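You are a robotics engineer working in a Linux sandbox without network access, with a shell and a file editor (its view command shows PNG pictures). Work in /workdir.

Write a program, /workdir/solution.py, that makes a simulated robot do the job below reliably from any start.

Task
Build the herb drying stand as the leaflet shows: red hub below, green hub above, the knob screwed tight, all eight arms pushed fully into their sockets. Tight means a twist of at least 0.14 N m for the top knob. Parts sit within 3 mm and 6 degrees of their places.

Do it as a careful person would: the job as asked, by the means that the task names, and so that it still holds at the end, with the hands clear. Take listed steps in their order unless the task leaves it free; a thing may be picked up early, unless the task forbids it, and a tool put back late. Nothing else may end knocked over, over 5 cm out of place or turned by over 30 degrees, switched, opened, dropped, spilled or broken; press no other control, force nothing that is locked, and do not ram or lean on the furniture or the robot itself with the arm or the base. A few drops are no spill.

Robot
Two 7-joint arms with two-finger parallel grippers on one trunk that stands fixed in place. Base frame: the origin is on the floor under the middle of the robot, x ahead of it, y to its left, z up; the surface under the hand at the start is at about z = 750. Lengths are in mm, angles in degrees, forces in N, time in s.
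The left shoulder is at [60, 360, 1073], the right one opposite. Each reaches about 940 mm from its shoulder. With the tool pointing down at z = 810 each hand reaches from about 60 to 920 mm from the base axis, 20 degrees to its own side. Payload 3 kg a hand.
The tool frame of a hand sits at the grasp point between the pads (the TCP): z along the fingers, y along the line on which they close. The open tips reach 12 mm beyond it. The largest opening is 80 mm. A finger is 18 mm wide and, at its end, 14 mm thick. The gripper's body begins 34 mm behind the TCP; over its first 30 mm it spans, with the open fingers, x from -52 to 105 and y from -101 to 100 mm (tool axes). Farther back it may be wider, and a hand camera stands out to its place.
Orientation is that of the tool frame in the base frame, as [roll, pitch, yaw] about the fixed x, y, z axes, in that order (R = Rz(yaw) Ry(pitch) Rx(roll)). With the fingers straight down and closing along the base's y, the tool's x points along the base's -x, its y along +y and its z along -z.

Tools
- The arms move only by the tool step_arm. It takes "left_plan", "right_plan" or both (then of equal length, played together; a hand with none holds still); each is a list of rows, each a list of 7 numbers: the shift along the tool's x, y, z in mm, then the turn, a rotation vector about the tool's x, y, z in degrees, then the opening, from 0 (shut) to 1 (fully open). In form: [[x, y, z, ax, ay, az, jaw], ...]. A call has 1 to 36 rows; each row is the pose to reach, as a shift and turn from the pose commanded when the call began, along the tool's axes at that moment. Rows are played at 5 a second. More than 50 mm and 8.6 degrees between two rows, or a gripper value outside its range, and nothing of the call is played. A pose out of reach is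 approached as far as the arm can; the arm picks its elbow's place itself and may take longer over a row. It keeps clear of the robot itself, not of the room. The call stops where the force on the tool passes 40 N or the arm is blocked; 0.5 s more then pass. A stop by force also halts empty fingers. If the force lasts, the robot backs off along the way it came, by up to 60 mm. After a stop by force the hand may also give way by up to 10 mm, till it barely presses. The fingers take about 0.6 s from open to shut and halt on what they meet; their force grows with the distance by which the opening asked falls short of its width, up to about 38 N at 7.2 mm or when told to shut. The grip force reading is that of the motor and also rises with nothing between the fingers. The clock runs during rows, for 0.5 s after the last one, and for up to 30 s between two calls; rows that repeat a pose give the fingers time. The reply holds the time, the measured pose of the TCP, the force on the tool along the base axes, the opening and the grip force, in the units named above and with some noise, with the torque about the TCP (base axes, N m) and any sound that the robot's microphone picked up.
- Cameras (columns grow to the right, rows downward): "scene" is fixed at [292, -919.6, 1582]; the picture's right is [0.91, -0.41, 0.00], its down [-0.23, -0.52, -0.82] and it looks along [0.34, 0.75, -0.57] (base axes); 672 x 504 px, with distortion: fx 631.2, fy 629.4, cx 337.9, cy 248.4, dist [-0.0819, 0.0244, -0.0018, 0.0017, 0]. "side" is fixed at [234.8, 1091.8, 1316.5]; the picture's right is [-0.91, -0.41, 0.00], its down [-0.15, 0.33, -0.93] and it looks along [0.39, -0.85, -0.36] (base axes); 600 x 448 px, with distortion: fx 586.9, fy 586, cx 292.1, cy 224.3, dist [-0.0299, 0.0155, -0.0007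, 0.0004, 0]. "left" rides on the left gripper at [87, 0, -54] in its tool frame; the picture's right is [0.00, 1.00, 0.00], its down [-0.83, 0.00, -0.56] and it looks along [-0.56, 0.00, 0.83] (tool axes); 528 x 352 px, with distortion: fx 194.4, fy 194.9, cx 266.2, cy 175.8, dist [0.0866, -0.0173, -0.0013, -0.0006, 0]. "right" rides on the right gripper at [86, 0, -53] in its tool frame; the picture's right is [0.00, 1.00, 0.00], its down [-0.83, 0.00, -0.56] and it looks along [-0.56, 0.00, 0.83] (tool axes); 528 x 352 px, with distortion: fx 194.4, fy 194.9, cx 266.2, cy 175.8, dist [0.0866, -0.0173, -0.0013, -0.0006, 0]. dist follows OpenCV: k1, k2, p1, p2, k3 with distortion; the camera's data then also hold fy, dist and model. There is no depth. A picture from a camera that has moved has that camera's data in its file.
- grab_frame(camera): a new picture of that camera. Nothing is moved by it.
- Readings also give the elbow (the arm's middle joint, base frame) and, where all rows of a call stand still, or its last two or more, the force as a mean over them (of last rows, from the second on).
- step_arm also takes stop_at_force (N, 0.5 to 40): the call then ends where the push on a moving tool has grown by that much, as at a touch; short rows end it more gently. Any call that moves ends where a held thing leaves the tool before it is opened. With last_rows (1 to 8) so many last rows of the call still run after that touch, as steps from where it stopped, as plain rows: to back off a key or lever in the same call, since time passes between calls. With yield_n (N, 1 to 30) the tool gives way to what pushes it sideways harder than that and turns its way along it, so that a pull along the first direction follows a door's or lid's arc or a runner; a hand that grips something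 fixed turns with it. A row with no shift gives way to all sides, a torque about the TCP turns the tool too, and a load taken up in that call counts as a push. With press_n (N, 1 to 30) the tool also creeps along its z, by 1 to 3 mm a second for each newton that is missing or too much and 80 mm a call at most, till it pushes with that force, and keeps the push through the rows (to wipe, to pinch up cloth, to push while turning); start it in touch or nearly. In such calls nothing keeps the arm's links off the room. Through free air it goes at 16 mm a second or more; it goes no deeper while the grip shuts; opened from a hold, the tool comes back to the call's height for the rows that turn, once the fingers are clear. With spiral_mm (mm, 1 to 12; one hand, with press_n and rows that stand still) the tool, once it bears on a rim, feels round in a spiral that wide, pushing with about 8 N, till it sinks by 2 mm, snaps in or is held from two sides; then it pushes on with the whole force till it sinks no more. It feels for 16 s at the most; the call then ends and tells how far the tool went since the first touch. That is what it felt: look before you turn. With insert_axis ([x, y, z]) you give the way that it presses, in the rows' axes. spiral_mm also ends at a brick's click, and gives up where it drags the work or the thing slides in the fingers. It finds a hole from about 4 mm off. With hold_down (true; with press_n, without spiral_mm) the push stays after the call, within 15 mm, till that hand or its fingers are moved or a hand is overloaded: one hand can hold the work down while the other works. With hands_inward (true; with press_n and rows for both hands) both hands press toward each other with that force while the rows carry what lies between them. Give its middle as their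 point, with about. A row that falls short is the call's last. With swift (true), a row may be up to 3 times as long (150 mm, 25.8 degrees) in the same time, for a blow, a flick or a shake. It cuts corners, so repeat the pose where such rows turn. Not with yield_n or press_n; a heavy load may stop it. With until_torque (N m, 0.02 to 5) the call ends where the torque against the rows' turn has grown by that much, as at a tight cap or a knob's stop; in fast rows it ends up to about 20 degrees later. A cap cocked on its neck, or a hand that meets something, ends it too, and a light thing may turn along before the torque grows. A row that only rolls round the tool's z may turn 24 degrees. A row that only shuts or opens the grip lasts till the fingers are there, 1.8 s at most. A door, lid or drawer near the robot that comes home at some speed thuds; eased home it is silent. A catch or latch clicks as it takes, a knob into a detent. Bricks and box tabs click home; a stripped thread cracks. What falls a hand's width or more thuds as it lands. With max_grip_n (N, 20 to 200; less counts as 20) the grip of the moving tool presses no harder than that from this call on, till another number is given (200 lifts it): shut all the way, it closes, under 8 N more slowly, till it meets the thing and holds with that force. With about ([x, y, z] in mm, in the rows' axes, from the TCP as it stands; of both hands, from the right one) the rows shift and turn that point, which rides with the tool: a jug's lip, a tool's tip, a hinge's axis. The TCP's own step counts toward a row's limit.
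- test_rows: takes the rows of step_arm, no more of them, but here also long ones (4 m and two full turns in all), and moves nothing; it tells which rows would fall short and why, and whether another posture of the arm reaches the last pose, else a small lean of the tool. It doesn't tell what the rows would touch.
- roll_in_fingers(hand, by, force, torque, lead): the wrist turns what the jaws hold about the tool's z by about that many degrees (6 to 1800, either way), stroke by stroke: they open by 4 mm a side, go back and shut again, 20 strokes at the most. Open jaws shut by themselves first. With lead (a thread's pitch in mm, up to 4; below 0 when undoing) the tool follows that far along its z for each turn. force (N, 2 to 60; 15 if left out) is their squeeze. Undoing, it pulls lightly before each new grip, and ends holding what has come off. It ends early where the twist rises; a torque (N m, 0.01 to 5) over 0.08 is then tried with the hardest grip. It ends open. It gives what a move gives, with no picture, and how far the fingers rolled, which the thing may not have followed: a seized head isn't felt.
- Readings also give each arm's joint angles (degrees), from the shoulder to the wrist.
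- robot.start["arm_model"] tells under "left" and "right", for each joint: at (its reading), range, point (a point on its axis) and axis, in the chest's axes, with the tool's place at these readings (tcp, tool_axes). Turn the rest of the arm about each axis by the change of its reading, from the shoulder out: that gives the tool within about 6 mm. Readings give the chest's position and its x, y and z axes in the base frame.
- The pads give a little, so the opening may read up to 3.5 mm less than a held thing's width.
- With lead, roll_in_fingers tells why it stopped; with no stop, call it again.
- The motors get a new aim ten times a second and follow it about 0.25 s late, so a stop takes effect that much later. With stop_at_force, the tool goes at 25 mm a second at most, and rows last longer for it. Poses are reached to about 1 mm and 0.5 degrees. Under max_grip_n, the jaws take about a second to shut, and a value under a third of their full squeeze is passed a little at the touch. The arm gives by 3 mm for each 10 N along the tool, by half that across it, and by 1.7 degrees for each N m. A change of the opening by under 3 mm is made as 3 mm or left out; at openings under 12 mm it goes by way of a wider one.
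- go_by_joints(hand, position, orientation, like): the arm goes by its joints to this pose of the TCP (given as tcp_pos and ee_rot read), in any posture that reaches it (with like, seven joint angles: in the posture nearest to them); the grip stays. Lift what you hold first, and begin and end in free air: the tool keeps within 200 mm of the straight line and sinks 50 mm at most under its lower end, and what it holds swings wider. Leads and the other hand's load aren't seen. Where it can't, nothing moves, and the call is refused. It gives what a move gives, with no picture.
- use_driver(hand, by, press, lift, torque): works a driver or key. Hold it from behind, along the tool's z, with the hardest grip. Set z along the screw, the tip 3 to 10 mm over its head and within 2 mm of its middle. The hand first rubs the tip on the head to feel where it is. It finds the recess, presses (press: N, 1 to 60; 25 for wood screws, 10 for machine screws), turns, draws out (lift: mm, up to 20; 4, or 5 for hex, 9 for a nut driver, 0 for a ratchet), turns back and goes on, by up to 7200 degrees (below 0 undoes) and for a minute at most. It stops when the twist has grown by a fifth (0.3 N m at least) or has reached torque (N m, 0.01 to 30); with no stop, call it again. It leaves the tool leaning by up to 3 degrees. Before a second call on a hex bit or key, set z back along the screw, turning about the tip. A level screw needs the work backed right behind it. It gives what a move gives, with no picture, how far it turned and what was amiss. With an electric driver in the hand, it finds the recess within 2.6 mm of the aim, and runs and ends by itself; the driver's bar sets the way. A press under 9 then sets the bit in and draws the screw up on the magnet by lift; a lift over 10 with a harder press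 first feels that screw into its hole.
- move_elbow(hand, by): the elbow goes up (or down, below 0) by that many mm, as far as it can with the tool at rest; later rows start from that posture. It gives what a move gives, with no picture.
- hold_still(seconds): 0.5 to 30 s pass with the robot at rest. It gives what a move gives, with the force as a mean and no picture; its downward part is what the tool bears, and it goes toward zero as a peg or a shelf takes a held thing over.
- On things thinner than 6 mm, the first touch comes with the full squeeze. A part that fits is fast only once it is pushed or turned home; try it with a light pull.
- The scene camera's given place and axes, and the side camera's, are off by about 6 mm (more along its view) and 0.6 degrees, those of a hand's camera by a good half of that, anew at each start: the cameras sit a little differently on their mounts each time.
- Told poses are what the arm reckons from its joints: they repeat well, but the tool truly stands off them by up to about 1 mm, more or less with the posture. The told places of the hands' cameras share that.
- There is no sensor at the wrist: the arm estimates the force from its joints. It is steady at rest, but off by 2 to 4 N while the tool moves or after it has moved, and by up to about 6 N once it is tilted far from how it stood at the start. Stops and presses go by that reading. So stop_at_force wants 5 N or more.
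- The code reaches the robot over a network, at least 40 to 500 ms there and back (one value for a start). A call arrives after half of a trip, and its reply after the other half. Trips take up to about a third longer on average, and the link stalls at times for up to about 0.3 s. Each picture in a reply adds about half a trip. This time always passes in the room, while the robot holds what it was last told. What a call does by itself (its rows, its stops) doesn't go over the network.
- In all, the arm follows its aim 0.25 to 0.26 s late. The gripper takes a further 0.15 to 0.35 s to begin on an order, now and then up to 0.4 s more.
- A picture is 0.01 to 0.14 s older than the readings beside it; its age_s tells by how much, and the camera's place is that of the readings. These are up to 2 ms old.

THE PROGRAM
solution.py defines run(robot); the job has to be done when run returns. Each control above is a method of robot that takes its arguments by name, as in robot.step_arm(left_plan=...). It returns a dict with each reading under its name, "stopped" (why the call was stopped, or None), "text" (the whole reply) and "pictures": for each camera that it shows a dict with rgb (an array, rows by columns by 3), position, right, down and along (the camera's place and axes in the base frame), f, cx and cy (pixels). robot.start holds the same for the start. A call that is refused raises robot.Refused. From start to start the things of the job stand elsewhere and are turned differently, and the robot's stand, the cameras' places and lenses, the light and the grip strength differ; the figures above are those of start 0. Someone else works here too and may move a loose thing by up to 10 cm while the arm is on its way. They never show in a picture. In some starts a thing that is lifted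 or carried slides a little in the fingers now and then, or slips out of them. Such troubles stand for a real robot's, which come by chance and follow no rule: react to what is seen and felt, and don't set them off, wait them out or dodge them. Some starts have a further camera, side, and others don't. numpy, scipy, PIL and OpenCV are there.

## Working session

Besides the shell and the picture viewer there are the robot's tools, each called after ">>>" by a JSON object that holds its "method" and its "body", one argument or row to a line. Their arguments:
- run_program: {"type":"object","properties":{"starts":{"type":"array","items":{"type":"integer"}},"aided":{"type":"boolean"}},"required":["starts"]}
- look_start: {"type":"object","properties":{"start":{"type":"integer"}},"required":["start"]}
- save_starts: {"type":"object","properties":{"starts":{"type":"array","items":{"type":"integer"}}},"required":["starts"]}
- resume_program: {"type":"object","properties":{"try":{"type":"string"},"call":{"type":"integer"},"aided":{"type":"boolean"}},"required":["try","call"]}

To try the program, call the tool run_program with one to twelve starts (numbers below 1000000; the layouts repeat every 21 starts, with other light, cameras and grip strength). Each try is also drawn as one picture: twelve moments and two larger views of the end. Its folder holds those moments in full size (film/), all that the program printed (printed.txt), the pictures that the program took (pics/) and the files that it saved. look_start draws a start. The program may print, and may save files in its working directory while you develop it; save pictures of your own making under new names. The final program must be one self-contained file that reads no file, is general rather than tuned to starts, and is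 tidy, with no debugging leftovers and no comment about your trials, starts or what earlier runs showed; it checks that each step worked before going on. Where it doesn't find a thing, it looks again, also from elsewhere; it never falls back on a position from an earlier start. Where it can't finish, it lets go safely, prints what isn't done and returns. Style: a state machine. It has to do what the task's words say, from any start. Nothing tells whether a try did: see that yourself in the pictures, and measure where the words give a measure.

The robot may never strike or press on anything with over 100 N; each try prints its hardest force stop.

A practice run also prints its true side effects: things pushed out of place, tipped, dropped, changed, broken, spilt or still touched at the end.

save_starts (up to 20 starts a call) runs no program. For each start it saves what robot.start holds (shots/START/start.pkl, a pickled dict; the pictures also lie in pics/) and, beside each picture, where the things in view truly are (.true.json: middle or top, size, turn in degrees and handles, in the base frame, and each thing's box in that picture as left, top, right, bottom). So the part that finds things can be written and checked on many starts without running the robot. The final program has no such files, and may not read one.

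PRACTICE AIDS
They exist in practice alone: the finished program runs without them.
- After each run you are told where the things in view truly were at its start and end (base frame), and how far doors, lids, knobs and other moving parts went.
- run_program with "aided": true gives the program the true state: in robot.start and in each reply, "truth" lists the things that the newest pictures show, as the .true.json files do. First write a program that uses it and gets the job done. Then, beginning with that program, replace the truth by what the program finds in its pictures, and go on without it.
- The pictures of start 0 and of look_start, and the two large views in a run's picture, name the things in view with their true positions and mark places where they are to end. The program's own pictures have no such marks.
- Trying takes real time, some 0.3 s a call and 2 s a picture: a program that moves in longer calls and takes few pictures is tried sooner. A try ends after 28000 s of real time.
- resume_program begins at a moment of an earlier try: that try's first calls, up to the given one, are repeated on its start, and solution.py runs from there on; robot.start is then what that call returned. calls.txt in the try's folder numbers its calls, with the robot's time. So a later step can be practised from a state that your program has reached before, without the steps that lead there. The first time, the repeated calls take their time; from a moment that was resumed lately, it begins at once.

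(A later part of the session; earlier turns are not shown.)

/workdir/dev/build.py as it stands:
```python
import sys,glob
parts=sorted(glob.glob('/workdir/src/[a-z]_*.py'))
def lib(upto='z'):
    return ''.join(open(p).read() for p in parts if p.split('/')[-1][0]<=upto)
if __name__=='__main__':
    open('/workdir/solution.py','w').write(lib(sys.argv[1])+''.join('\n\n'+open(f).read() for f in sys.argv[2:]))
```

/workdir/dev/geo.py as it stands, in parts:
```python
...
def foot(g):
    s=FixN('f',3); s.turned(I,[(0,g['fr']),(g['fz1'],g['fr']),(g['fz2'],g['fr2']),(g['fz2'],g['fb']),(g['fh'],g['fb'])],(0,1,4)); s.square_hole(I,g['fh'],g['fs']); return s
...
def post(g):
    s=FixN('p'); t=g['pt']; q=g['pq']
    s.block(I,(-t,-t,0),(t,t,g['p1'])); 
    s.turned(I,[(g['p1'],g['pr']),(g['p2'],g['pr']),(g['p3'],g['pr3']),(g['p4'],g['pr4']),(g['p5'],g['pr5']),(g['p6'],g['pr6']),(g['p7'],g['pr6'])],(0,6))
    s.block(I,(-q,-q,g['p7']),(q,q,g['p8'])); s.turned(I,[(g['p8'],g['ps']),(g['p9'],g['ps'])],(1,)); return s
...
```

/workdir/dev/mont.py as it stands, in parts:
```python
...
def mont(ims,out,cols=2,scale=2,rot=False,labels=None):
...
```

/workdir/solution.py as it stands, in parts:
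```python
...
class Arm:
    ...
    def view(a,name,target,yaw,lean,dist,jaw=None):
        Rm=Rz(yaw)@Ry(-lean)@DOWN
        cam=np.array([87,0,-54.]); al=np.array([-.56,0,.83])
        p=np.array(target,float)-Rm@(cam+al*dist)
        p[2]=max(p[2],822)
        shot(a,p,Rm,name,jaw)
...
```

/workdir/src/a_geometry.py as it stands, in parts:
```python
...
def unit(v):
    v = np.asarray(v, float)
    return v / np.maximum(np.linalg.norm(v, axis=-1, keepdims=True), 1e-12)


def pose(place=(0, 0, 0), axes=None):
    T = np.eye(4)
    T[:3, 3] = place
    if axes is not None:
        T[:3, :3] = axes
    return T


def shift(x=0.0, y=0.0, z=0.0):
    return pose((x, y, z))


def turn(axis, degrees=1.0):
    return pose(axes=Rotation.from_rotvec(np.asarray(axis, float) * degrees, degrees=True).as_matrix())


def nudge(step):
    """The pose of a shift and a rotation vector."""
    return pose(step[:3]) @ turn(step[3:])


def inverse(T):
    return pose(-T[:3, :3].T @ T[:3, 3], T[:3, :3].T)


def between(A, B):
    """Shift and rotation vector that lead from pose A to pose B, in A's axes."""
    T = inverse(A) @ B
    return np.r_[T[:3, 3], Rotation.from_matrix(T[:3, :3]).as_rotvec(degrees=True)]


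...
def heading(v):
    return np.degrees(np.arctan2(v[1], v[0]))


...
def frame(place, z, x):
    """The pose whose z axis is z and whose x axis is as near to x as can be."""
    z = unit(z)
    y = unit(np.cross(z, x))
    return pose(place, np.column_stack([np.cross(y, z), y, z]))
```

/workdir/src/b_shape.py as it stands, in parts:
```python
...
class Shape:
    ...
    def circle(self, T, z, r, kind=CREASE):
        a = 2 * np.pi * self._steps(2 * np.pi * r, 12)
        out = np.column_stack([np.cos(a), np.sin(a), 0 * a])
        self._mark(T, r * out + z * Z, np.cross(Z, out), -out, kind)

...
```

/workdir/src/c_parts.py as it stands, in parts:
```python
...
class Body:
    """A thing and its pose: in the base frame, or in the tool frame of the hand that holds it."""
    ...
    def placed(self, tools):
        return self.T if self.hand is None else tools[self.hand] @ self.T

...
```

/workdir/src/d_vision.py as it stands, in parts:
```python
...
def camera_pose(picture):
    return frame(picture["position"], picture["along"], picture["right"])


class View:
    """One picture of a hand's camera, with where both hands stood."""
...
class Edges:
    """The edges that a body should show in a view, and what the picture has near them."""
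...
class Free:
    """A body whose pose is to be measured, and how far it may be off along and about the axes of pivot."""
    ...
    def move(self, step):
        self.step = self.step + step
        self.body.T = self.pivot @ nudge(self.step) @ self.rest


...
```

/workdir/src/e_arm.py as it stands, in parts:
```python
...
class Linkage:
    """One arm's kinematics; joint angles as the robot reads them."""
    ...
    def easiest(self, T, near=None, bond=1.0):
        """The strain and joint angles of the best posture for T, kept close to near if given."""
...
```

View /workdir/start0/pics/000_scene.png

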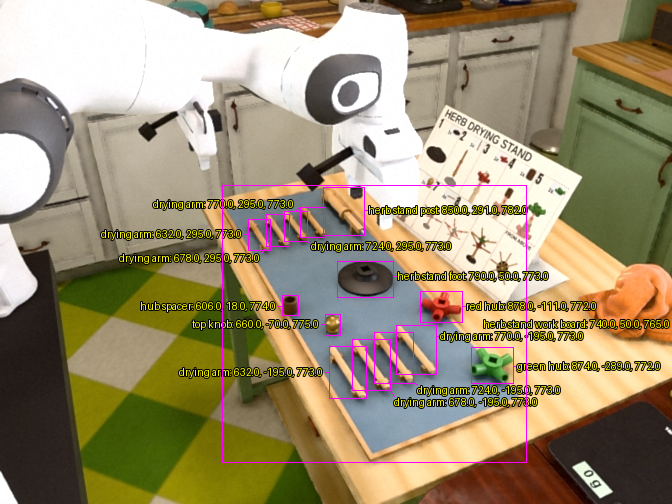

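```bash
cd /workdir; cat dev/geo1.py; cat dev/geo.py | head -150; cat solution.py | tail -60; ls runs/006_start13 runs/005_start0 runs/004_start0; cat runs/006_start13/printed.txt | tail -30
```

```text
exec(open('/workdir/dev/geo.py').read())
LOG=pickle.load(open('/workdir/runs/006_start13/log.pkl','rb'))
GAM=float(sys.argv[1])
g=dict(hr=17,hs=7.3,so=9,si=6.3,redm=39.5,redz=14,rede=10,greenm=39.5,greenz=14,greene=10,dl=65,dr=6,fr=60,fz1=5,fz2=14,fr2=26,fb=20,fh=28,fs=9.3,sr=15,sh=30,sb=10.5,
 pt=9,pq=7,p1=22,pr=15,p2=36,p3=42,pr3=11.5,p4=75,pr4=13,p5=108,pr5=11.5,p6=114,pr6=15,p7=126,p8=208,ps=3,p9=221,kr=12.5,kz=3,kc=20,ke=13.5,kh=13,
 fw=0,fxa=9,fza=9,fxb=9,fzb=-7,fxc=-8,fzc=-7,fya=7.8,fyb=8,fyb2=7.6,fyc=7.2,fyo=12,fyo2=13.5,bright=0,bleft=0)
B={'red':('red',shift(635,-114,759)@turn(Z,85)),'green':('green',shift(752,-367,759)@turn(Z,161)),'knob':('knob',shift(719,-149,759)),'spacer':('spacer',shift(655,40,759)),'foot':('foot',shift(790,0,759)),'post':('post',shift(850,351.5,782)@turn(X,90))}
for i,x in enumerate((632,678,724,770)):
    B[f'dR{i}']=('dowel',shift(x,-245,773)@turn(X,90)); B[f'dL{i}']=('dowel',shift(x,245,773)@turn(X,90))
for b in B:
    for k in range(6): g[f'{b}_{k}']=0
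for s in ('left','right'):
    for k in range(6): g[f'{s}_{k}']=0
for i in range(len(LOG)):
    for k in range(3): g[f'v{i}_{k}']=0
import os
if os.path.exists('/tmp/g.pkl'): g.update(pickle.load(open('/tmp/g.pkl','rb')))
USE={'red':['red'],'green':['green'],'knob':['knob'],'spacer':['spacer'],'foot':['foot'],'post':['post'],'rackR':['dR0','dR1','dR2','dR3','red','green'],'rackL':['dL0','dL1','dL2','dL3'],'fingers':['fg']}
MOUNT={s:np.mean([inverse(pose(l[1][s][0],l[1][s][1]))@campose(l[3]) for l in LOG if l[2]==s],0) for s in ('left','right')}

mk={'red':lambda g:hub(g,'red'),'green':lambda g:hub(g,'green'),'knob':knob,'spacer':spacer,'foot':foot,'post':post,'dowel':dowel}
cache={}
def shape(kind,g,*a):
    key=(kind,a,tuple(v for k,v in g.items() if '_' not in k))
    if key not in cache:
        if len(cache)>3000: cache.clear()
        cache[key]=fingers(g,*a) if kind=='fg' else mk[kind](g)
    return cache[key]
def rel(g,i,b):
    l=LOG[i]; side=l[2]; d=nudge(np.array([g[f'{side}_{k}'] for k in range(6)]))
    if b=='fg': return shape('fg',g,l[1][side][2]),inverse(MOUNT[side]@d)
    C=shift(*[g[f'v{i}_{k}'] for k in range(3)])@campose(l[3])@d
    return shape(B[b][0],g),inverse(C)@B[b][1]@nudge(np.array([g[f'{b}_{k}'] for k in range(6)]))
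IMG=[((l[3]['rgb']/255.)**GAM*255).astype(np.float32) for l in LOG]
def match(g,K):
    M=[]
    for i,l in enumerate(LOG):
        for b in USE[l[0]]:
            s,T=rel(g,i,b); eye=inverse(T)[:3,3]; E,ok=s.edges(eye); P=E[:,:3]; dist=np.linalg.norm(P-eye,axis=1)
            if b!='fg': ok=ok&~s.hit(eye,unit(P-eye),dist-.5,-.15)
            Pc=apply(T,P); uv=project(l[3],Pc); t=project(l[3],apply(T,P+.1*E[:,3:6]))-uv; n=unit(np.column_stack([t[:,1],-t[:,0]]))
            ok&=(Pc[:,2]>20)&(uv[:,0]>8)&(uv[:,0]<520)&(uv[:,1]>8)&(uv[:,1]<(344 if b=='fg' else 235))&(np.hypot(Pc[:,0],Pc[:,1])<1.6*Pc[:,2])
            side=unit(np.cross(P-eye,E[:,3:6])); side*=np.sign(np.sum((project(l[3],apply(T,P+.1*side))-uv)*n,1))[:,None]
            a,c=[s.hit(eye,unit(P+sg*side*dist[:,None]*1.5/194-eye),1e4) for sg in (1,-1)]
            out=c.astype(int)-a
            if not ok.any(): continue
            idx=np.nonzero(ok)[0]; off,mag=measure(IMG[i],uv[idx],n[idx],K)
            w=np.clip((mag-8)/30,0,1)*np.where((out[idx]!=0)|(E[idx,9]==1)|(b=='fg'),1,.5)
            M.append((i,b,idx,uv[idx]+off[:,None]*n[idx],n[idx],w,out[idx]))
    return M
def res1(g,m):
    i,b,idx,tg,n,w,out=m; s,T=rel(g,i,b); E,_=s.edges(inverse(T)[:3,3])
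    return np.sum((project(LOG[i][3],apply(T,E[idx,:3]))-tg)*n,1)+out*g['b'+LOG[i][2]]
sig={k:3. for k in g}
for k in g:
    if k[0]=='v' and '_' in k: sig[k]=.3
for s in ('left','right'):
    for k in (3,4,5): sig[f'{s}_{k}']=.4
for b in B:
    for k in range(6): sig[f'{b}_{k}']=.5 if k<3 else .05
    sig[f'{b}_5']=3
for b in B:
    if b[0]=='d' or b=='post': sig[f'{b}_1']=.3
    else: sig[f'{b}_2']=.3
sig.update(dl=.3,dr=.05,fr=.3,sr=.2,sh=.2,fh=.3,p9=.5,pr=.3,bleft=.3,bright=.3)
g0=dict(g)
for k in g:
    if '_' in k or k in('bleft','bright'): g0[k]=0
g0.update(dl=65,dr=6,fr=60,sr=15,sh=30,fh=28,p9=221,pr=15)
keys=list(g)
for K in eval(sys.argv[2]):
    M=match(g,K); H=np.diag([1/sig[k]**2 for k in keys]); v=np.array([(g0[k]-g[k])/sig[k]**2 for k in keys]); al=[]
    for m in M:
        if m[1]=='fg' and K%1==0: continue
        r=res1(g,m); w=m[5]/(1+(r/(.25*K))**2)/.6**2; al+=list(r[m[5]>.5]); J=np.zeros((len(r),len(keys)))
        for j,k in enumerate(keys):
            if '_' in k and k.split('_')[0] not in (m[1],LOG[m[0]][2],f'v{m[0]}'): continue
            if m[1]=='fg' and '_' in k and K>3: continue
            h=dict(g); h[k]+=.01; J[:,j]=(res1(h,m)-r)/.01
        H+=J.T@(J*w[:,None]); v-=J.T@(w*r)
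    st=np.linalg.solve(H,v)
    for k,x in zip(keys,st): g[k]+=x
    print(K,np.median(np.abs(al)),np.abs(st).max(),flush=True)
pickle.dump(g,open('/tmp/g.pkl','wb'))
sd=np.sqrt(np.diag(np.linalg.inv(H)))
print({k:(round(float(g[k]),2),round(float(s),2)) for k,s in zip(keys,sd) if '_' not in k})
for b in list(B)+['left','right']: print(b,np.round([g[f'{b}_{k}'] for k in range(6)],2))
print(np.round([[g[f'v{i}_{k}'] for i in range(len(LOG))] for k in range(3)],1))
ims={}
for m in match(g,2):
    i=m[0]; im=ims.setdefault(i,cv2.resize(LOG[i][3]['rgb'],None,fx=4,fy=4,interpolation=cv2.INTER_CUBIC))
    s,T=rel(g,i,m[1]); E,_=s.edges(inverse(T)[:3,3])
    for p,o in zip(project(LOG[i][3],apply(T,E[m[2],:3])),m[6]): cv2.circle(im,tuple(np.round((p+.5)*4-.5).astype(int)),1,(255,255,0) if o else (0,255,255),-1)
pickle.dump(ims,open('/tmp/ims.pkl','wb'))
import sys,pickle
exec(open('/workdir/src/a_geometry.py').read()); exec(open('/workdir/src/b_shape.py').read())
sys.path.insert(0,'/workdir/dev'); from mont import mont
from scipy.optimize import least_squares
I=np.eye(4)
def project(pic,P):
    z=np.maximum(P[:,2],1e-3); x,y=P[:,0]/z,P[:,1]/z; k1,k2,p1,p2,k3=pic['dist']; r2=x*x+y*y
    g=1+r2*(k1+r2*(k2+r2*k3))
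    return np.column_stack([pic['f']*(x*g+2*p1*x*y+p2*(r2+2*x*x))+pic['cx'],pic['fy']*(y*g+p1*(r2+2*y*y)+2*p2*x*y)+pic['cy']])
def campose(pic):
    U,_,V=np.linalg.svd(np.column_stack([pic['right'],pic['down'],pic['along']])); return pose(pic['position'],U@V)
class FixN(Shape):
    N={}
    def __init__(s,key,sp=2.0): super().__init__(None,sp); s.key=key; s.i=0
    def _steps(s,length,least=1):
        s.i+=1; n=FixN.N.setdefault((s.key,s.i),max(least,int(round(length/s.spacing)))); return (np.arange(n)+.5)/n
def hub(g,c):
    s=FixN(c); s.turned(I,[(0,g['hr']),(26,g['hr'])],(0,1)); s.square_hole(I,26,g['hs'])
    for k in range(4):
        T=turn(Z,90*k+(45 if c=='green' else 0))@shift(g[c+'m'],0,g[c+'z'])@turn(Y,90-g[c+'e'])
        s.turned(T,[(-25,g['so']),(0,g['so'])],(1,)); s.circle(T,0,g['si'],HOLE)
    return s
def dowel(g):
    s=FixN('d',3); L=g['dl']; r=g['dr']; s.turned(I,[(-L,r-.8),(-L+.8,r),(L-.8,r),(L,r-.8)],(0,3)); return s
def foot(g):
    s=FixN('f',3); s.turned(I,[(0,g['fr']),(g['fz1'],g['fr']),(g['fz2'],g['fr2']),(g['fz2'],g['fb']),(g['fh'],g['fb'])],(0,1,4)); s.square_hole(I,g['fh'],g['fs']); return s
def spacer(g):
    s=FixN('s'); s.turned(I,[(0,g['sr']),(g['sh'],g['sr'])],(0,1)); s.circle(I,g['sh'],g['sb'],HOLE); return s
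def post(g):
    s=FixN('p'); t=g['pt']; q=g['pq']
    s.block(I,(-t,-t,0),(t,t,g['p1'])); 
    s.turned(I,[(g['p1'],g['pr']),(g['p2'],g['pr']),(g['p3'],g['pr3']),(g['p4'],g['pr4']),(g['p5'],g['pr5']),(g['p6'],g['pr6']),(g['p7'],g['pr6'])],(0,6))
    s.block(I,(-q,-q,g['p7']),(q,q,g['p8'])); s.turned(I,[(g['p8'],g['ps']),(g['p9'],g['ps'])],(1,)); return s
def knob(g):
    s=FixN('k',1.5); s.turned(I,[(0,g['kr']),(g['kz'],g['kr']),(7,8.5),(10,8.5)],(0,)); s.egg(g['kc'],g['ke'],g['kh']); return s
def fingers(g,w):
    s=FixN('fg',1.0)
    for sg in (1,-1):
        P=lambda k,y:(g['fx'+k],sg*(w/2+y),g['fz'+k])
        s.line(I,P('a',1),P('a',7)); s.line(I,P('c',1.5),P('c',6))
        s.line(I,P('a',g['fya']),P('b',g['fyb'])); s.line(I,P('b',g['fyb2']),P('c',g['fyc']))
        s.line(I,P('a',g['fyo']),P('b',g['fyo2']))
        if 20<w<30: s.line(I,P('a',g['fw']),P('b',g['fw']))
    return s
def measure(img,uv,n,K):
    d=np.arange(-K-2,K+2.01,.5); t=np.column_stack([-n[:,1],n[:,0]]); prof=0
    for o in (-1,0,1):
        m=(uv[:,None]+d[None,:,None]*n[:,None]+o*t[:,None]).astype(np.float32)
        prof=prof+cv2.remap(img,m[...,0],m[...,1],cv2.INTER_CUBIC,borderMode=cv2.BORDER_REPLICATE)/3
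    g=(prof[:,4:]-prof[:,:-4])*.5+(prof[:,3:-1]-prof[:,1:-3]); d=d[2:-2]
    mag=np.linalg.norm(g,axis=2)
    pk=(mag[:,1:-1]>=mag[:,:-2])&(mag[:,1:-1]>mag[:,2:])
    sc=pk*mag[:,1:-1]*np.exp(-.5*(d[1:-1]/(K*.7))**2)
    j=sc.argmax(1)+1; r=np.arange(len(uv)); a,b,c=mag[r,j-1],mag[r,j],mag[r,j+1]
    return d[j]+.5*np.clip(.5*(a-c)/np.minimum(a-2*b+c,-1e-6),-1,1), b*(sc.max(1)>0)
class Arm:
    def __init__(s, robot, side):
        s.r=robot; s.side=side; s.jaw=1.0; s.take(robot.start)
    def take(s, rep):
        s.rep=rep; s.p=np.array(rep[s.side+'_tcp_pos'],float); s.R=rpy(rep[s.side+'_ee_rot'])
    def move(s,p,R=None,jaw=None,step=40,astep=8,**kw):
        R=s.R if R is None else R
        if jaw is not None: s.jaw=jaw
        while True:
            d=s.R.T@(np.asarray(p,float)-s.p); a=Rot.from_matrix(s.R.T@R).as_rotvec(degrees=True)
            n=max(1,int(np.ceil(max(np.linalg.norm(d)/step,np.linalg.norm(a)/astep))))
            m=min(n,36)
            rows=[[*(d*k/n),*(a*k/n),s.jaw] for k in range(1,m+1)]
            rows=[[float(x) for x in r] for r in rows]
            rep=s.r.step_arm(**{s.side+'_plan':rows},**kw); s.take(rep)
            if m==n or rep['stopped']: return rep
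    def look(s):
        rep=s.r.grab_frame(camera=s.side); return rep
def run(robot):
    L=Arm(robot,'left'); R=Arm(robot,'right')
    log=[]
    Rz=lambda d: rv([0,0,d])
    Ry=lambda d: rv([0,d,0])
    def shot(a,p,Rm,name,jaw=None):
        if np.linalg.norm(a.p-p)>130: a.move((a.p+p)/2+[0,0,40],a.R)
        a.move(p,Rm,jaw)
        rep=a.move(p,Rm,jaw)
        print(name,rep['stopped'],np.round(a.p-np.array(p),1),rep[a.side+'_joint angles'])
        g=robot.grab_frame(camera=a.side)
        log.append((name,{s:(np.array(rep[s+'_tcp_pos']),rpy(rep[s+'_ee_rot']),rep[s+'_width']) for s in ('left','right')},a.side,g['pictures'][a.side]))
    def view(a,name,target,yaw,lean,dist,jaw=None):
        Rm=Rz(yaw)@Ry(-lean)@DOWN
        cam=np.array([87,0,-54.]); al=np.array([-.56,0,.83])
        p=np.array(target,float)-Rm@(cam+al*dist)
        p[2]=max(p[2],822)
        shot(a,p,Rm,name,jaw)
    red=[635,-114,775]; green=[752,-367,775]; knob=[719,-149,775]; spacer=[655,40,775]
    L.move([520,330,1020],DOWN)
    for yaw,lean in [(0,0),(0,-20),(45,0),(80,-15),(120,0),(160,10)]:
        view(R,'red',red,yaw,lean,125)
    for yaw,lean in [(120,0),(70,-10),(20,10),(-20,0)]:
        view(R,'knob',knob,yaw,lean,125)
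    for yaw,lean in [(-20,0),(0,-20),(45,10),(80,-15),(130,0)]:
        view(R,'green',green,yaw,lean,125)
    for yaw,lean in [(90,0),(45,0),(0,-10)]:
        view(R,'rackR',[690,-245,773],yaw,lean,170)
    for j in (1,.6,.3,0.1,0):
        shot(R,np.array([660,-100,850.]),DOWN,'fingers',j)
    R.move([520,-330,1020],DOWN,1)
    for yaw,lean in [(0,0),(-45,-15),(-100,0)]:
        view(L,'spacer',spacer,yaw,lean,125)
    for yaw,lean in [(-90,0),(-45,0),(-25,-15),(10,5)]:
        view(L,'foot',[780,0,775],yaw,lean,140)
    for yaw,lean,t in [(0,0,[850,241,782]),(0,-20,[835,241,782]),(0,0,[850,170,782]),(30,0,[850,160,782]),(0,0,[850,320,782]),(-45,0,[850,320,782]),(-80,0,[850,300,782])]:
        view(L,'post',t,yaw,lean,135)
    for yaw,lean in [(-90,0),(-45,0),(0,-10)]:
        view(L,'rackL',[690,245,773],yaw,lean,170)
    for j in (1,.6,.3,0.1,0):
        shot(L,np.array([660,100,850.]),DOWN,'fingers',j)
    pickle.dump(log,open('log.pkl','wb'))
runs/004_start0:
calls.txt
film
film.png
log.pkl
pics
printed.txt
solution.py

runs/005_start0:
calls.txt
film
film.png
log.pkl
pics
printed.txt
solution.py

runs/006_start13:
calls.txt
film
film.png
log.pkl
pics
printed.txt
solution.py
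rackR None [ 0.6  0.3 -0.1] [-7.7, 33.0, 18.5, 106.5, -14.3, 42.9, -71.5]
rackR None [-0.1  0.5  0.1] [0.3, 31.0, 10.3, 108.4, -8.0, 41.1, -30.2]
rackR None [ 0.4 -0.3 -0.3] [7.2, 37.1, 3.0, 95.1, 0.0, 57.8, 9.4]
fingers None [-0.3  1.2  0.3] [19.6, 34.6, 4.3, 103.3, -3.7, 42.2, 25.8]
fingers None [ 0.1 -0.2  0.2] [19.5, 34.6, 4.2, 103.3, -3.6, 42.2, 25.7]
fingers None [ 0.1 -0.2  0.2] [19.5, 34.6, 4.2, 103.3, -3.6, 42.2, 25.7]
fingers None [-0.1  0.5  0.2] [19.6, 34.6, 4.3, 103.3, -3.7, 42.2, 25.8]
fingers None [ 0.2 -0.2  0.1] [19.5, 34.6, 4.2, 103.3, -3.6, 42.2, 25.7]
spacer None [-0.2 -0.3  0.5] [22.7, 42.8, 5.6, 93.1, -5.3, 44.1, 30.9]
spacer None [ 0.3  0.  -1. ] [22.1, 55.5, 11.7, 68.8, -13.9, 71.7, -8.5]
spacer None [0.7 0.9 0. ] [9.5, 44.3, 23.2, 94.7, -22.8, 45.7, -56.8]
foot None [-2.1  0.7  0. ] [23.5, 81.4, 17.1, 20.8, -17.3, 78.4, -60.4]
foot None [-7.5  0.1  0.2] [24.9, 80.6, 9.6, 21.6, -9.7, 77.9, -46.4]
foot None [-25.1   4.3   4.4] [25.1, 81.1, 9.5, 20.8, -9.7, 78.7, -44.3]
foot None [ 0.3 -0.   0.9] [28.1, 66.6, -2.1, 47.8, -1.4, 61.8, 37.8]
post None [-2.7  0.9  0.8] [8.4, 78.3, 0.1, 25.1, -0.2, 76.5, 8.6]
post None [-6.9  0.8  8. ] [8.4, 78.3, 0.1, 25.1, -0.3, 76.4, 8.6]
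post None [-5.2 55.4  1.1] [9.6, 78.1, 0.1, 25.5, -0.3, 76.3, 9.8]
post None [-6.  46.4  0.8] [10.7, 77.9, -0.5, 25.8, 0.3, 76.1, 17.4]
post None [-0.3  0.8 -0.1] [2.6, 70.5, 0.6, 39.5, -0.5, 70.1, 3.1]
post None [-0.1 -0.  -0.1] [0.6, 68.1, 6.3, 44.2, -6.4, 67.7, -39.5]
post None [ 0.5 -0.4  0.1] [0.0, 67.1, 11.0, 46.5, -11.1, 67.3, -71.3]
rackL None [ 0.6 -0.3  0.5] [-5.0, 32.6, 15.6, 106.6, -12.4, 42.8, -72.7]
rackL None [ 0.3 -0.6  0.6] [2.9, 30.8, 7.5, 108.4, -6.1, 41.1, -30.9]
rackL None [ 0.4  0.2 -0.6] [9.4, 37.2, 0.5, 94.8, 1.8, 58.1, 8.4]
fingers None [-0.1  0.   0.2] [21.7, 34.6, 1.9, 103.3, -1.7, 42.3, 24.4]
fingers None [0.1 0.3 0.2] [21.7, 34.6, 1.9, 103.3, -1.6, 42.2, 24.4]
fingers None [0.5 0.5 0.3] [21.7, 34.6, 1.9, 103.3, -1.7, 42.2, 24.4]
fingers None [0.  0.2 0.2] [21.4, 34.4, 2.1, 103.6, -1.3, 41.6, 24.1]
fingers None [-0.1  0.1  0.5] [21.7, 34.5, 1.9, 103.3, -1.7, 42.3, 24.4]
```

```bash
cd /workdir; cat > dev/t1.py <<'E'
import sys,pickle,time
sys.path.insert(0,'/workdir/dev')
from build import lib
exec(lib('e')); from mont import mont
np.set_printoptions(precision=2,suppress=True,linewidth=200)
LOG=pickle.load(open('/workdir/runs/006_start13/log.pkl','rb'))
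TOLD={s:np.mean([inverse(pose(l[1][s][0],l[1][s][1]))@camera_pose(l[3]) for l in LOG if l[2]==s],0) for s in SIDES}
mounts={'left':TOLD['left']@nudge([1.5,3.1,-5.6,.35,.19,.09]),'right':TOLD['right']@nudge([1.5,-2.9,.8,-.39,.15,.09])}
def V(i):
    l=LOG[i]; return View(l[3],l[2],{s:pose(l[1][s][0],l[1][s][1]) for s in SIDES},{s:l[1][s][2] for s in SIDES},mounts)
def draw(view,bodies,sc=3):
    im=cv2.resize(view.rgb.astype(np.uint8),None,fx=sc,fy=sc,interpolation=cv2.INTER_CUBIC)
    for b in bodies:
        e=Edges(view,view.eye,b,bodies)
        for p,o,h in zip(e.pixels,e.outline,e.hole): cv2.circle(im,tuple(np.round((p+.5)*sc-.5).astype(int)),1,(255,255,0) if o else (255,0,255) if h else (0,255,255),-1)
    return im
B={'red':('red',shift(635,-114,759)@turn(Z,85)),'green':('green',shift(752,-367,759)@turn(Z,161)),'knob':('knob',shift(719,-149,759)),'spacer':('spacer',shift(655,40,759)),'foot':('foot',shift(790,0,759)),'post':('post',shift(850,351.5,782)@turn(X,90))}
if __name__=='__main__':
  rng=np.random.default_rng(0); ims=[]
  for i,l in enumerate(LOG):
    if l[0] not in B: continue
    k,T0=B[l[0]]; v=V(i); out=[]
    for t in range(3):
        if k=='post': b=Body(k,T0@nudge(rng.normal(size=6)*[2,0,2,0,1,0])); f=Free(b,[5,.5,5,.2,3,1],b.T@shift(z=100))
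        else: b=Body(k,T0@nudge(rng.normal(size=6)*[2,2,0,0,0,4])); f=Free(b,[5,5,.5,.2,.2,8])
        t0=time.time(); fit([v],[f]); out.append(between(T0,b.T))
    print(i,k,out[-1],np.ptp(out,axis=0).max().round(2),round(f.match,2),f.count,f.doubt[[0,1,5]],round(time.time()-t0,2))
    ims.append(draw(v,[b],2))
  mont(ims[0:32:4][:6],'/tmp/a.png',2,1)
E
python3 dev/t1.py
```

```text
0 red [-1.12 -0.54 -0.29  0.15  0.11 -0.35] 0.42 0.99 240 [0.4  0.4  0.14] 0.04
1 red [-1.03 -0.17 -0.18 -0.02  0.01 -0.37] 0.14 0.91 267 [0.4  0.4  0.14] 0.04
2 red [ 3.32  2.75 -0.14  0.01  0.    3.09] 4.78 0.15 278 [0.45 0.49 0.42] 0.03
3 red [-0.23 -0.32 -0.44  0.12 -0.06  0.02] 0.56 0.74 281 [0.41 0.4  0.17] 0.03
4 red [-0.8   0.08 -0.57 -0.    0.06 -0.16] 1.36 0.97 274 [0.4  0.4  0.14] 0.03
5 red [-0.86  0.01 -0.35 -0.13  0.03 -0.49] 0.15 0.94 270 [0.4  0.41 0.14] 0.04
6 knob [-0.78  0.36 -0.14  0.04 -0.01 -3.08] 7.74 0.82 65 [0.45 0.5  8.  ] 0.02
7 knob [-4.81  2.14 -0.03  0.   -0.    1.53] 5.25 0.27 64 [0.52 0.52 8.  ] 0.02
8 knob [ 0.51 -0.81  0.11 -0.02 -0.03 -1.19] 10.26 0.82 67 [0.57 0.44 8.  ] 0.02
9 knob [ 0.28 -1.09  0.14  0.   -0.   -0.96] 7.43 0.77 64 [0.52 0.42 8.  ] 0.02
10 green [-0.46  1.29 -0.37 -0.02 -0.04 -0.53] 0.15 0.93 280 [0.4  0.4  0.14] 0.04
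11 green [-0.24  0.96 -0.2   0.    0.04 -0.18] 0.11 0.92 276 [0.4  0.4  0.14] 0.03
12 green [-0.51  0.71 -0.54 -0.06 -0.09 -0.03] 0.64 0.94 266 [0.4  0.41 0.15] 0.04
13 green [-0.04  1.51 -0.13  0.06  0.06 -0.34] 0.28 0.95 281 [0.4  0.4  0.14] 0.04
14 green [-0.01  0.79 -0.39  0.15  0.06 -0.31] 0.11 0.95 277 [0.4  0.4  0.13] 0.04
23 spacer [ 0.26 -0.55 -0.24  0.07  0.03 -4.01] 4.75 0.95 116 [0.5 0.4 8. ] 0.02
24 spacer [ 0.13  0.3  -0.03  0.01 -0.03 -0.1 ] 3.43 0.7 117 [0.43 0.44 8.  ] 0.02
25 spacer [ 0.25 -0.22 -0.39 -0.05  0.    1.21] 3.06 0.97 116 [0.41 0.48 8.  ] 0.02
26 foot [ 0.24  0.22  0.57 -0.25 -0.08  0.25] 0.08 0.98 210 [0.41 0.41 1.08] 0.03
27 foot [-0.13  0.33  0.48 -0.19 -0.15 -0.37] 0.21 0.99 211 [0.42 0.42 1.18] 0.04
28 foot [-0.01  0.12  0.42 -0.21 -0.2  -0.15] 0.29 0.99 212 [0.42 0.42 1.18] 0.03
29 foot [-0.08 -0.58  0.67 -0.02 -0.32 -0.19] 0.1 0.93 216 [0.43 0.42 1.21] 0.03
30 post [-0.02 -0.23 -0.83 -0.1  -0.11  0.26] 2.39 0.85 257 [0.4  0.31 0.52] 0.04
31 post [ 0.09 -0.31 -0.8  -0.11 -0.12  0.15] 0.02 0.83 257 [0.4  0.31 0.52] 0.04
32 post [ 0.05 -0.09 -1.29 -0.03 -0.06  0.55] 0.04 0.83 258 [0.4  0.31 0.49] 0.04
33 post [-0.15 -0.02 -0.6  -0.11 -0.05  0.51] 1.22 0.82 254 [0.41 0.32 0.51] 0.04
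34 post [-0.72 -0.15 -0.31 -0.06  0.08  0.97] 3.66 0.85 240 [0.42 0.33 0.52] 0.04
35 post [-0.56 -0.09  2.06  0.02  0.14  0.22] 2.7 0.63 151 [0.51 0.46 0.76] 0.03
36 post [ 1.07  0.29 -3.1  -0.03 -0.42 -0.88] 2.53 0.6 305 [0.43 0.39 0.77] 0.04
```

```bash
cd /workdir; cat > dev/t2.py <<'E'
import sys,pickle,time
sys.path.insert(0,'/workdir/dev')
from build import lib
exec(lib('e'))
np.set_printoptions(precision=0,suppress=True,linewidth=200)
L=Linkage('left',[0,0,1073])
for fy in (50,-50,-150):
  P=shift(850,fy+351.5,782)@turn(X,90); F=shift(790,fy,759)
  for up,tilt in ((1,0),(1,8),(-1,0),(-1,20)):
    for lean in (0,12,25):
        G=shift(z=90)@turn(Z,lean)@turn(X,-tilt)@frame((0,0,0),-Y,up*Z)
        T=P@G; c,q=L.easiest(T)
        out=[]
        for k in range(4):
            U=F@shift(z=6)@turn(Z,90*k)@G; c2,q2=L.easiest(U); out.append((c2,k,q2,U[:3,2]))
        out.sort(key=lambda o:o[0])
        print(fy,up,tilt,lean,(T[:3,2]*100),round(c,1),q,'|',*[(round(float(o[0]),1),o[1],round(heading(o[3])),o[2]) for o in out[:2]])
E
python3 dev/t2.py
```

```text
50 1 0 0 [   0.   -0. -100.] 1.5 [ 3. 71.  1. 47. -2. 62. 94.] | (0.6, 0, -90, array([-7., 75., 29., 60., 70., 70., 50.])) (1.0, 1, 0, array([  38.,   53.,  -11.,   90., -142.,   55.,  -14.]))
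50 1 0 12 [ 21.  -0. -98.] 0.0 [ 4. 61. -1. 69. -0. 38. 94.] | (0.4, 0, -78, array([  4.,  63.,  10.,  74., 100.,  70.,  40.])) (0.7, 1, 12, array([  32.,   55.,   -1.,   87., -130.,   63.,  -28.]))
50 1 0 25 [ 42.  -0. -91.] 0.0 [ 6. 58. -3. 81.  1. 16. 94.] | (0.6, 0, -65, array([  9.,  57.,   6.,  83., 118.,  64.,  31.])) (0.6, 1, 25, array([  34.,   59.,    0.,   80., -115.,   71.,  -36.]))
50 1 8 0 [  0. -14. -99.] 1.4 [-1. 71.  6. 48.  3. 61. 90.] | (0.9, 0, -90, array([ 12.,  76.,  -6.,  56., 107.,  92.,  49.])) (1.0, 1, 0, array([  43.,   57.,  -16.,   90., -141.,   63.,  -10.]))
50 1 8 12 [ 21. -14. -97.] 0.0 [ 2. 61.  1. 69. 11. 38. 84.] | (0.5, 0, -78, array([  8.,  66.,   3.,  71., 110.,  80.,  38.])) (0.8, 1, 12, array([  33.,   58.,   -1.,   86., -133.,   72.,  -24.]))
50 1 8 25 [ 42. -14. -90.] 0.0 [ 1. 58.  4. 81. 14. 16. 78.] | (0.6, 0, -65, array([  7.,  61.,   7.,  82., 121.,  72.,  28.])) (0.6, 1, 25, array([  36.,   63.,   -2.,   78., -117.,   77.,  -34.]))
50 -1 0 0 [   0.   -0. -100.] 1.5 [  3.  71.   1.  47.  -2.  62. -86.] | (0.6, 0, -90, array([  -7.,   75.,   29.,   60.,   70.,   70., -130.])) (1.2, 1, 0, array([  49.,   57.,  -25.,   89., -136.,   49., -188.]))
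50 -1 0 12 [ 21.  -0. -98.] 0.0 [  4.  61.  -1.  69.  -0.  38. -86.] | (0.4, 0, -78, array([   4.,   63.,   10.,   74.,  100.,   70., -140.])) (2.2, 1, 12, array([  60.,   65.,  -40.,   84., -107.,   43., -197.]))
50 -1 0 25 [ 42.  -0. -91.] 0.0 [  4.  58.  -1.  81.  -4.  16. -83.] | (0.6, 0, -65, array([   9.,   57.,    6.,   83.,  118.,   64., -149.])) (inf, 1, 25, None)
50 -1 20 0 [  0. -34. -94.] 1.6 [ -5.  72.   9.  46.  13.  63. -98.] | (1.1, 1, 0, array([  45.,   64.,  -18.,   87., -139.,   76., -186.])) (2.7, 0, -90, array([  11.,   85.,   -6.,   46.,  117.,   99., -130.]))
50 -1 20 12 [ 20. -34. -92.] 0.0 [  -0.   62.    2.   67.   28.   42. -112.] | (0.5, 0, -78, array([   1.,   75.,   14.,   65.,  107.,   85., -144.])) (1.5, 1, 12, array([  54.,   70.,  -28.,   80., -117.,   72., -194.]))
50 -1 20 25 [ 40. -34. -85.] 0.1 [  -1.   59.    5.   78.   40.   24. -128.] | (0.6, 0, -65, array([   5.,   67.,    9.,   77.,  124.,   83., -155.])) (inf, 1, 25, None)
-50 1 0 0 [   0.   -0. -100.] inf None | (0.8, 1, 0, array([  37.,   61.,   -3.,   76., -134.,   55.,  -28.])) (2.2, 0, -90, array([ 22.,  79., -11.,  47., 110.,  80.,  55.]))
-50 1 0 12 [ 21.  -0. -98.] 0.1 [ 18.  65. -11.  63.  11.  41.  97.] | (0.5, 0, -78, array([ 17.,  68.,   5.,  63., 109.,  65.,  43.])) (0.7, 1, 12, array([  42.,   65.,   -7.,   69., -116.,   59.,  -36.]))
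-50 1 0 25 [ 42.  -0. -91.] 0.1 [ 22.  62. -14.  76.  14.  19.  96.] | (0.6, 0, -65, array([ 15.,  63.,  10.,  72., 121.,  55.,  31.])) (0.8, 1, 25, array([  39.,   72.,    3.,   57., -109.,   73.,  -48.]))
-50 1 8 0 [  0. -14. -99.] 3.5 [ 9. 77.  0. 37.  8. 65. 96.] | (0.9, 1, 0, array([  37.,   64.,   -2.,   75., -139.,   64.,  -24.])) (4.0, 0, -90, array([ 22.,  85., -13.,  40., 118.,  85.,  55.]))
-50 1 8 12 [ 21. -14. -97.] 0.0 [ 8. 64.  3. 65.  6. 38. 94.] | (0.6, 0, -78, array([ 15.,  72.,   7.,  60., 112.,  71.,  40.])) (0.7, 1, 12, array([  42.,   68.,   -6.,   67., -121.,   68.,  -34.]))
-50 1 8 25 [ 42. -14. -90.] 0.0 [ 9. 60.  3. 78.  6. 16. 92.] | (0.7, 0, -65, array([ 16.,  66.,   8.,  71., 126.,  64.,  28.])) (1.3, 1, 25, array([  38.,   76.,    6.,   54., -117.,   79.,  -47.]))
-50 -1 0 0 [   0.   -0. -100.] inf None | (2.1, 1, 0, array([  59.,   69.,  -36.,   73., -114.,   40., -197.])) (2.2, 0, -90, array([  22.,   79.,  -11.,   47.,  110.,   80., -125.]))
-50 -1 0 12 [ 21.  -0. -98.] 0.0 [ 11.  64.  -1.  63.  -3.  41. -77.] | (0.5, 0, -78, array([  17.,   68.,    5.,   63.,  109.,   65., -137.])) (inf, 1, 12, None)
-50 -1 0 25 [ 42.  -0. -91.] 0.0 [ 10.  60.  -0.  76. -13.  19. -68.] | (0.6, 0, -65, array([  15.,   63.,   10.,   72.,  121.,   55., -149.])) (7.9, 1, 25, array([  11.,   88.,   58.,   61., -160.,   92.,  116.]))
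-50 -1 20 0 [  0. -34. -94.] 2.4 [  2.  75.  10.  42.  12.  62. -90.] | (1.6, 1, 0, array([  54.,   74.,  -26.,   69., -124.,   67., -194.])) (inf, 0, -90, None)
-50 -1 20 12 [ 20. -34. -92.] 0.0 [   6.   64.    3.   65.   25.   39. -102.] | (1.4, 0, -78, array([  19.,   80.,   -2.,   53.,  127.,   84., -140.])) (4.3, 1, 12, array([  62.,   84.,  -42.,   60.,  -94.,   62., -206.]))
-50 -1 20 25 [ 40. -34. -85.] 0.1 [   6.   61.    7.   76.   33.   20. -116.] | (0.7, 0, -65, array([  15.,   73.,    9.,   66.,  130.,   76., -155.])) (inf, 1, 25, None)
-150 1 0 0 [   0.   -0. -100.] inf None | (1.9, 1, 0, array([  36.,   76.,   10.,   49., -131.,   54.,  -46.])) (inf, 0, -90, None)
-150 1 0 12 [ 21.  -0. -98.] 2.2 [ 27.  75. -20.  46.  19.  50. 103.] | (4.3, 0, -78, array([ 29.,  83.,  -5.,  38., 117.,  58.,  54.])) (inf, 1, 12, None)
-150 1 0 25 [ 42.  -0. -91.] 0.5 [ 36.  70. -27.  64.  28.  28.  98.] | (1.5, 0, -65, array([ 30.,  74.,  -0.,  52., 130.,  48.,  38.])) (inf, 1, 25, None)
-150 1 8 0 [  0. -14. -99.] inf None | (2.6, 1, 0, array([  38.,   80.,    7.,   46., -135.,   60.,  -41.])) (inf, 0, -90, None)
-150 1 8 12 [ 21. -14. -97.] 1.0 [21. 71. -8. 51. 16. 45. 98.] | (inf, 0, -78, None) (inf, 1, 12, None)
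-150 1 8 25 [ 42. -14. -90.] 0.1 [24. 66. -9. 68. 18. 22. 96.] | (1.8, 0, -65, array([ 29.,  77.,   0.,  50., 136.,  56.,  34.])) (inf, 1, 25, None)
-150 -1 0 0 [   0.   -0. -100.] inf None | (inf, 0, -90, None) (inf, 1, 0, None)
-150 -1 0 12 [ 21.  -0. -98.] 1.6 [ 19.  73.  -1.  46.  -4.  49. -70.] | (4.3, 0, -78, array([  29.,   83.,   -5.,   38.,  117.,   58., -126.])) (inf, 1, 12, None)
-150 -1 0 25 [ 42.  -0. -91.] 0.0 [ 18.  66.  -1.  65. -16.  26. -59.] | (1.5, 0, -65, array([  30.,   74.,   -0.,   52.,  130.,   48., -142.])) (inf, 1, 25, None)
-150 -1 20 0 [  0. -34. -94.] inf None | (inf, 0, -90, None) (inf, 1, 0, None)
-150 -1 20 12 [ 20. -34. -92.] 0.4 [ 10.  70.   9.  56.  13.  40. -89.] | (inf, 0, -78, None) (inf, 1, 12, None)
-150 -1 20 25 [ 40. -34. -85.] 0.1 [  13.   65.    6.   69.   24.   19. -101.] | (4.4, 0, -65, array([  28.,   86.,    3.,   40.,  140.,   65., -149.])) (inf, 1, 25, None)
```

```bash
cd /workdir; cat > src/f_rig.py <<'E'


# ----------------------------------------------------------------------------
# The robot: readings, rows and pictures
# ----------------------------------------------------------------------------

FULL_OPENING = 80.0


def line(A, B, pace=45.0, swing=8.0):
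    """Poses from A (left out) straight to B, at most pace mm and swing degrees apart."""
    step = between(A, B)
    n = int(np.ceil(max(np.linalg.norm(step[:3]) / pace, np.linalg.norm(step[3:]) / swing, 1)))
    return [A @ nudge(step * k / n) for k in range(1, n + 1)]


class Rig:
    def __init__(self, robot):
        self.robot = robot
        self.links = {s: Linkage(s, robot.start["chest position"]) for s in SIDES}
        self.tools, self.widths, self.joints, self.forces, self.torques = {}, {}, {}, {}, {}
        self.read(robot.start)
        self.openings = dict(self.widths)
        self.told_mounts = {s: inverse(self.tools[s]) @ camera_pose(robot.start["pictures"][s]) for s in SIDES}
        self.mounts = dict(self.told_mounts)

    def read(self, reply):
        self.reply = reply
        for s in SIDES:
            axes = Rotation.from_euler("xyz", reply[s + "_ee_rot"], degrees=True).as_matrix()
            self.tools[s] = pose(reply[s + "_tcp_pos"], axes)
            self.widths[s] = float(reply[s + "_width"])
            self.joints[s] = np.array(reply[s + "_joint angles"], float)
            self.forces[s] = np.array(reply[s + "_force"], float)
            self.torques[s] = np.array(reply[s + "_ft_torque"], float)
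        return reply["stopped"] if "stopped" in reply else None

    def play(self, paths, **options):
        """Takes the hands through lists of poses; tells why it was stopped, if it was."""
        count = max(len(path) for path in paths.values())
        paths = {s: path + path[-1:] * (count - len(path)) for s, path in paths.items()}
        for first in range(0, count, 20):
            plans = {}
            for s, path in paths.items():
                start = self.tools[s] if first == 0 else path[first - 1]
                jaw = float(np.clip(self.openings[s] / FULL_OPENING, 0, 1))
                plans[s + "_plan"] = [[*map(float, between(start, T)), jaw] for T in path[first:first + 20]]
            stopped = self.read(self.robot.step_arm(**plans, **options))
            if stopped:
                return stopped
        return None

    def go(self, goals, pace=45.0, swing=8.0, rest=0, **options):
        return self.play({s: line(self.tools[s], T, pace, swing) + [T] * rest for s, T in goals.items()}, **options)

    def still(self, sides, rows=1, **options):
        """Rows that leave the commanded poses as they are."""
        plans = {s + "_plan": [[0.0] * 6 + [float(np.clip(self.openings[s] / FULL_OPENING, 0, 1))]] * rows for s in sides}
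        return self.read(self.robot.step_arm(**plans, **options))

    def grip(self, openings, **options):
        self.openings.update(openings)
        return self.still(openings, 2, **options)

    def swing_to(self, side, T, joints):
        angles = Rotation.from_matrix(T[:3, :3]).as_euler("xyz", degrees=True)
        return self.read(self.robot.go_by_joints(hand=side, position=T[:3, 3].tolist(), orientation=angles.tolist(),
                                                 like=joints.tolist()))

    def look(self, side):
        picture = self.robot.grab_frame(camera=side)["pictures"][side]
        return View(picture, side, dict(self.tools), dict(self.widths), self.mounts)
E
cat > dev/x0.py <<'E'
import pickle,time
np.set_printoptions(precision=2,suppress=True,linewidth=200)
def draw(view,bodies,name,sc=2):
    im=cv2.resize(view.rgb.astype(np.uint8),None,fx=sc,fy=sc,interpolation=cv2.INTER_CUBIC)
    for b in bodies:
        e=Edges(view,view.eye,b,bodies)
        for p,o,h in zip(e.pixels,e.outline,e.hole): cv2.circle(im,tuple(np.round((p+.5)*sc-.5).astype(int)),1,(255,255,0) if o else (255,0,255) if h else (0,255,255),-1)
    cv2.imwrite(name+'.png',im[:,:,::-1])
def rig13(robot):
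    r=Rig.__new__(Rig); r.robot=robot; r.links={s:Linkage(s,robot.start['chest position']) for s in SIDES}
    r.tools,r.widths,r.joints,r.forces,r.torques={},{},{},{},{}; r.read(robot.start); r.openings=dict(r.widths)
    r.told_mounts={s:inverse(r.tools[s])@camera_pose(robot.grab_frame(camera=s)['pictures'][s]) for s in SIDES}
    r.mounts={'left':r.told_mounts['left']@nudge([1.5,3.1,-5.6,.35,.19,.09]),'right':r.told_mounts['right']@nudge([1.5,-2.9,.8,-.39,.15,.09])}
    return r
def say(r,s,tag):
    print(tag,'t',r.reply['time_s'],'stop',r.reply['stopped'],'p',r.tools[s][:3,3],'F',r.forces[s],'M',r.torques[s],'w',r.widths[s],r.reply[s+'_grip_force'],'q',r.joints[s].round())
    t=r.reply['text']; 
    ex=[l for l in t.split('\n') if l and not l.startswith(('left_','right_','time_s','chest'))]
    if ex: print('    ',ex)
def swing(r,s,T,near=True):
    c,q=r.links[s].easiest(T,r.joints[s] if near else None,.1); print('swing',s,round(c,2),q.round()); r.swing_to(s,T,q); say(r,s,'swung'); print('   err',between(T,r.tools[s]))
def best(views,body,spread,pivot=None,others=(),n=8,jit=(2,2,0,0,0,3)):
    rng=np.random.default_rng(0); T0=body.T.copy(); pv=T0 if pivot is None else pivot; res=[]
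    for k in range(n):
        body.T=T0; f=Free(body,spread,pv)
        if k: f.move(rng.normal(size=6)*jit)
        fit(views,[f],others); res.append((f.match,k,body.T.copy(),f.count))
    m,_,body.T,c=max(res,key=lambda t:t[:2]); print('fit',body.kind,round(m,2),c,between(T0,body.T)); return m
E
cat > dev/x1.py <<'E'
def run(robot):
    r=rig13(robot)
    P=shift(850,351.5,782)@turn(X,90); F=shift(790,0,759)
    G=shift(z=88)@turn(Z,18)@frame((0,0,0),-Y,Z)
    T=P@G
    swing(r,'left',T@shift(z=-70)); r.grip({'left':50})
    v=r.look('left'); post=Body('post',P); best([v],post,[5,.5,5,.2,3,1],P@shift(z=100),jit=(2,0,2,0,1,0)); draw(v,[post],'a0')
    T=post.T@G
    r.go({'left':T},pace=20); say(r,'left','at')
    r.go({'left':T}); say(r,'left','at')
    r.grip({'left':0}); say(r,'left','shut')
    r.go({'left':shift(z=60)@T},pace=20); say(r,'left','up')
    held=Body('post',inverse(G),'left'); v=r.look('left'); best([v],held,[1,2,2,2,3,2],held.T@shift(z=88),jit=(0,1,1,0,0,0)); draw(v,[held],'a1')
    U=F@shift(z=6)@G
    r.go({'left':shift(0,40,110)@U},pace=30,swing=7); say(r,'left','turned')
    r.go({'left':shift(0,0,35)@U},pace=20); say(r,'left','over')
    v=r.look('left'); best([v],held,[1,2,2,2,3,2],held.T@shift(z=88),jit=(0,1,1,0,0,0)); draw(v,[held],'a2')
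    C=frame((790-55,-110,900),unit((55,110,-105)),Z)
    swing(r,'right',C@inverse(r.mounts['right']))
    v=r.look('right'); foot=Body('foot',F); best([v],foot,[3,3,.5,.2,.2,3],others=[held]); 
    best([v],held,[1,2,2,2,3,2],held.T@shift(z=88),others=[foot],jit=(0,1,1,0,0,0)); draw(v,[foot,held],'a3')
    goal=foot.T@shift(z=6)
    print('rel',between(goal,held.placed(r.tools)))
    r.go({'left':goal@shift(z=26)@inverse(held.T)},pace=5); say(r,'left','near')
    v=r.look('right'); fs=[Free(foot,[1,1,.5,.2,.2,2]),Free(held,[1,1,1,1,1,1],held.T@shift(z=40))]; fit([v],fs); draw(v,[foot,held],'a4')
    goal=foot.T@shift(z=6); print('rel',between(goal,held.placed(r.tools)),[f.match for f in fs])
    r.go({'left':goal@shift(z=24)@inverse(held.T)},pace=5); say(r,'left','near')
    for z in (20,16,12,8,4,0,-3):
        r.go({'left':goal@shift(z=z)@inverse(held.T)},pace=4,rest=2); say(r,'left',f'z{z}'); print('rel',between(goal,held.placed(r.tools)))
    v=r.look('right'); fs=[Free(foot,[1,1,.5,.2,.2,2]),Free(held,[1,1,4,1,1,1],held.T@shift(z=40))]; fit([v],fs); draw(v,[foot,held],'a5')
    print('rel',between(foot.T@shift(z=6),held.placed(r.tools)),[f.match for f in fs])
E
python3 dev/build.py f dev/x0.py dev/x1.py
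```

```text
(no output)
```

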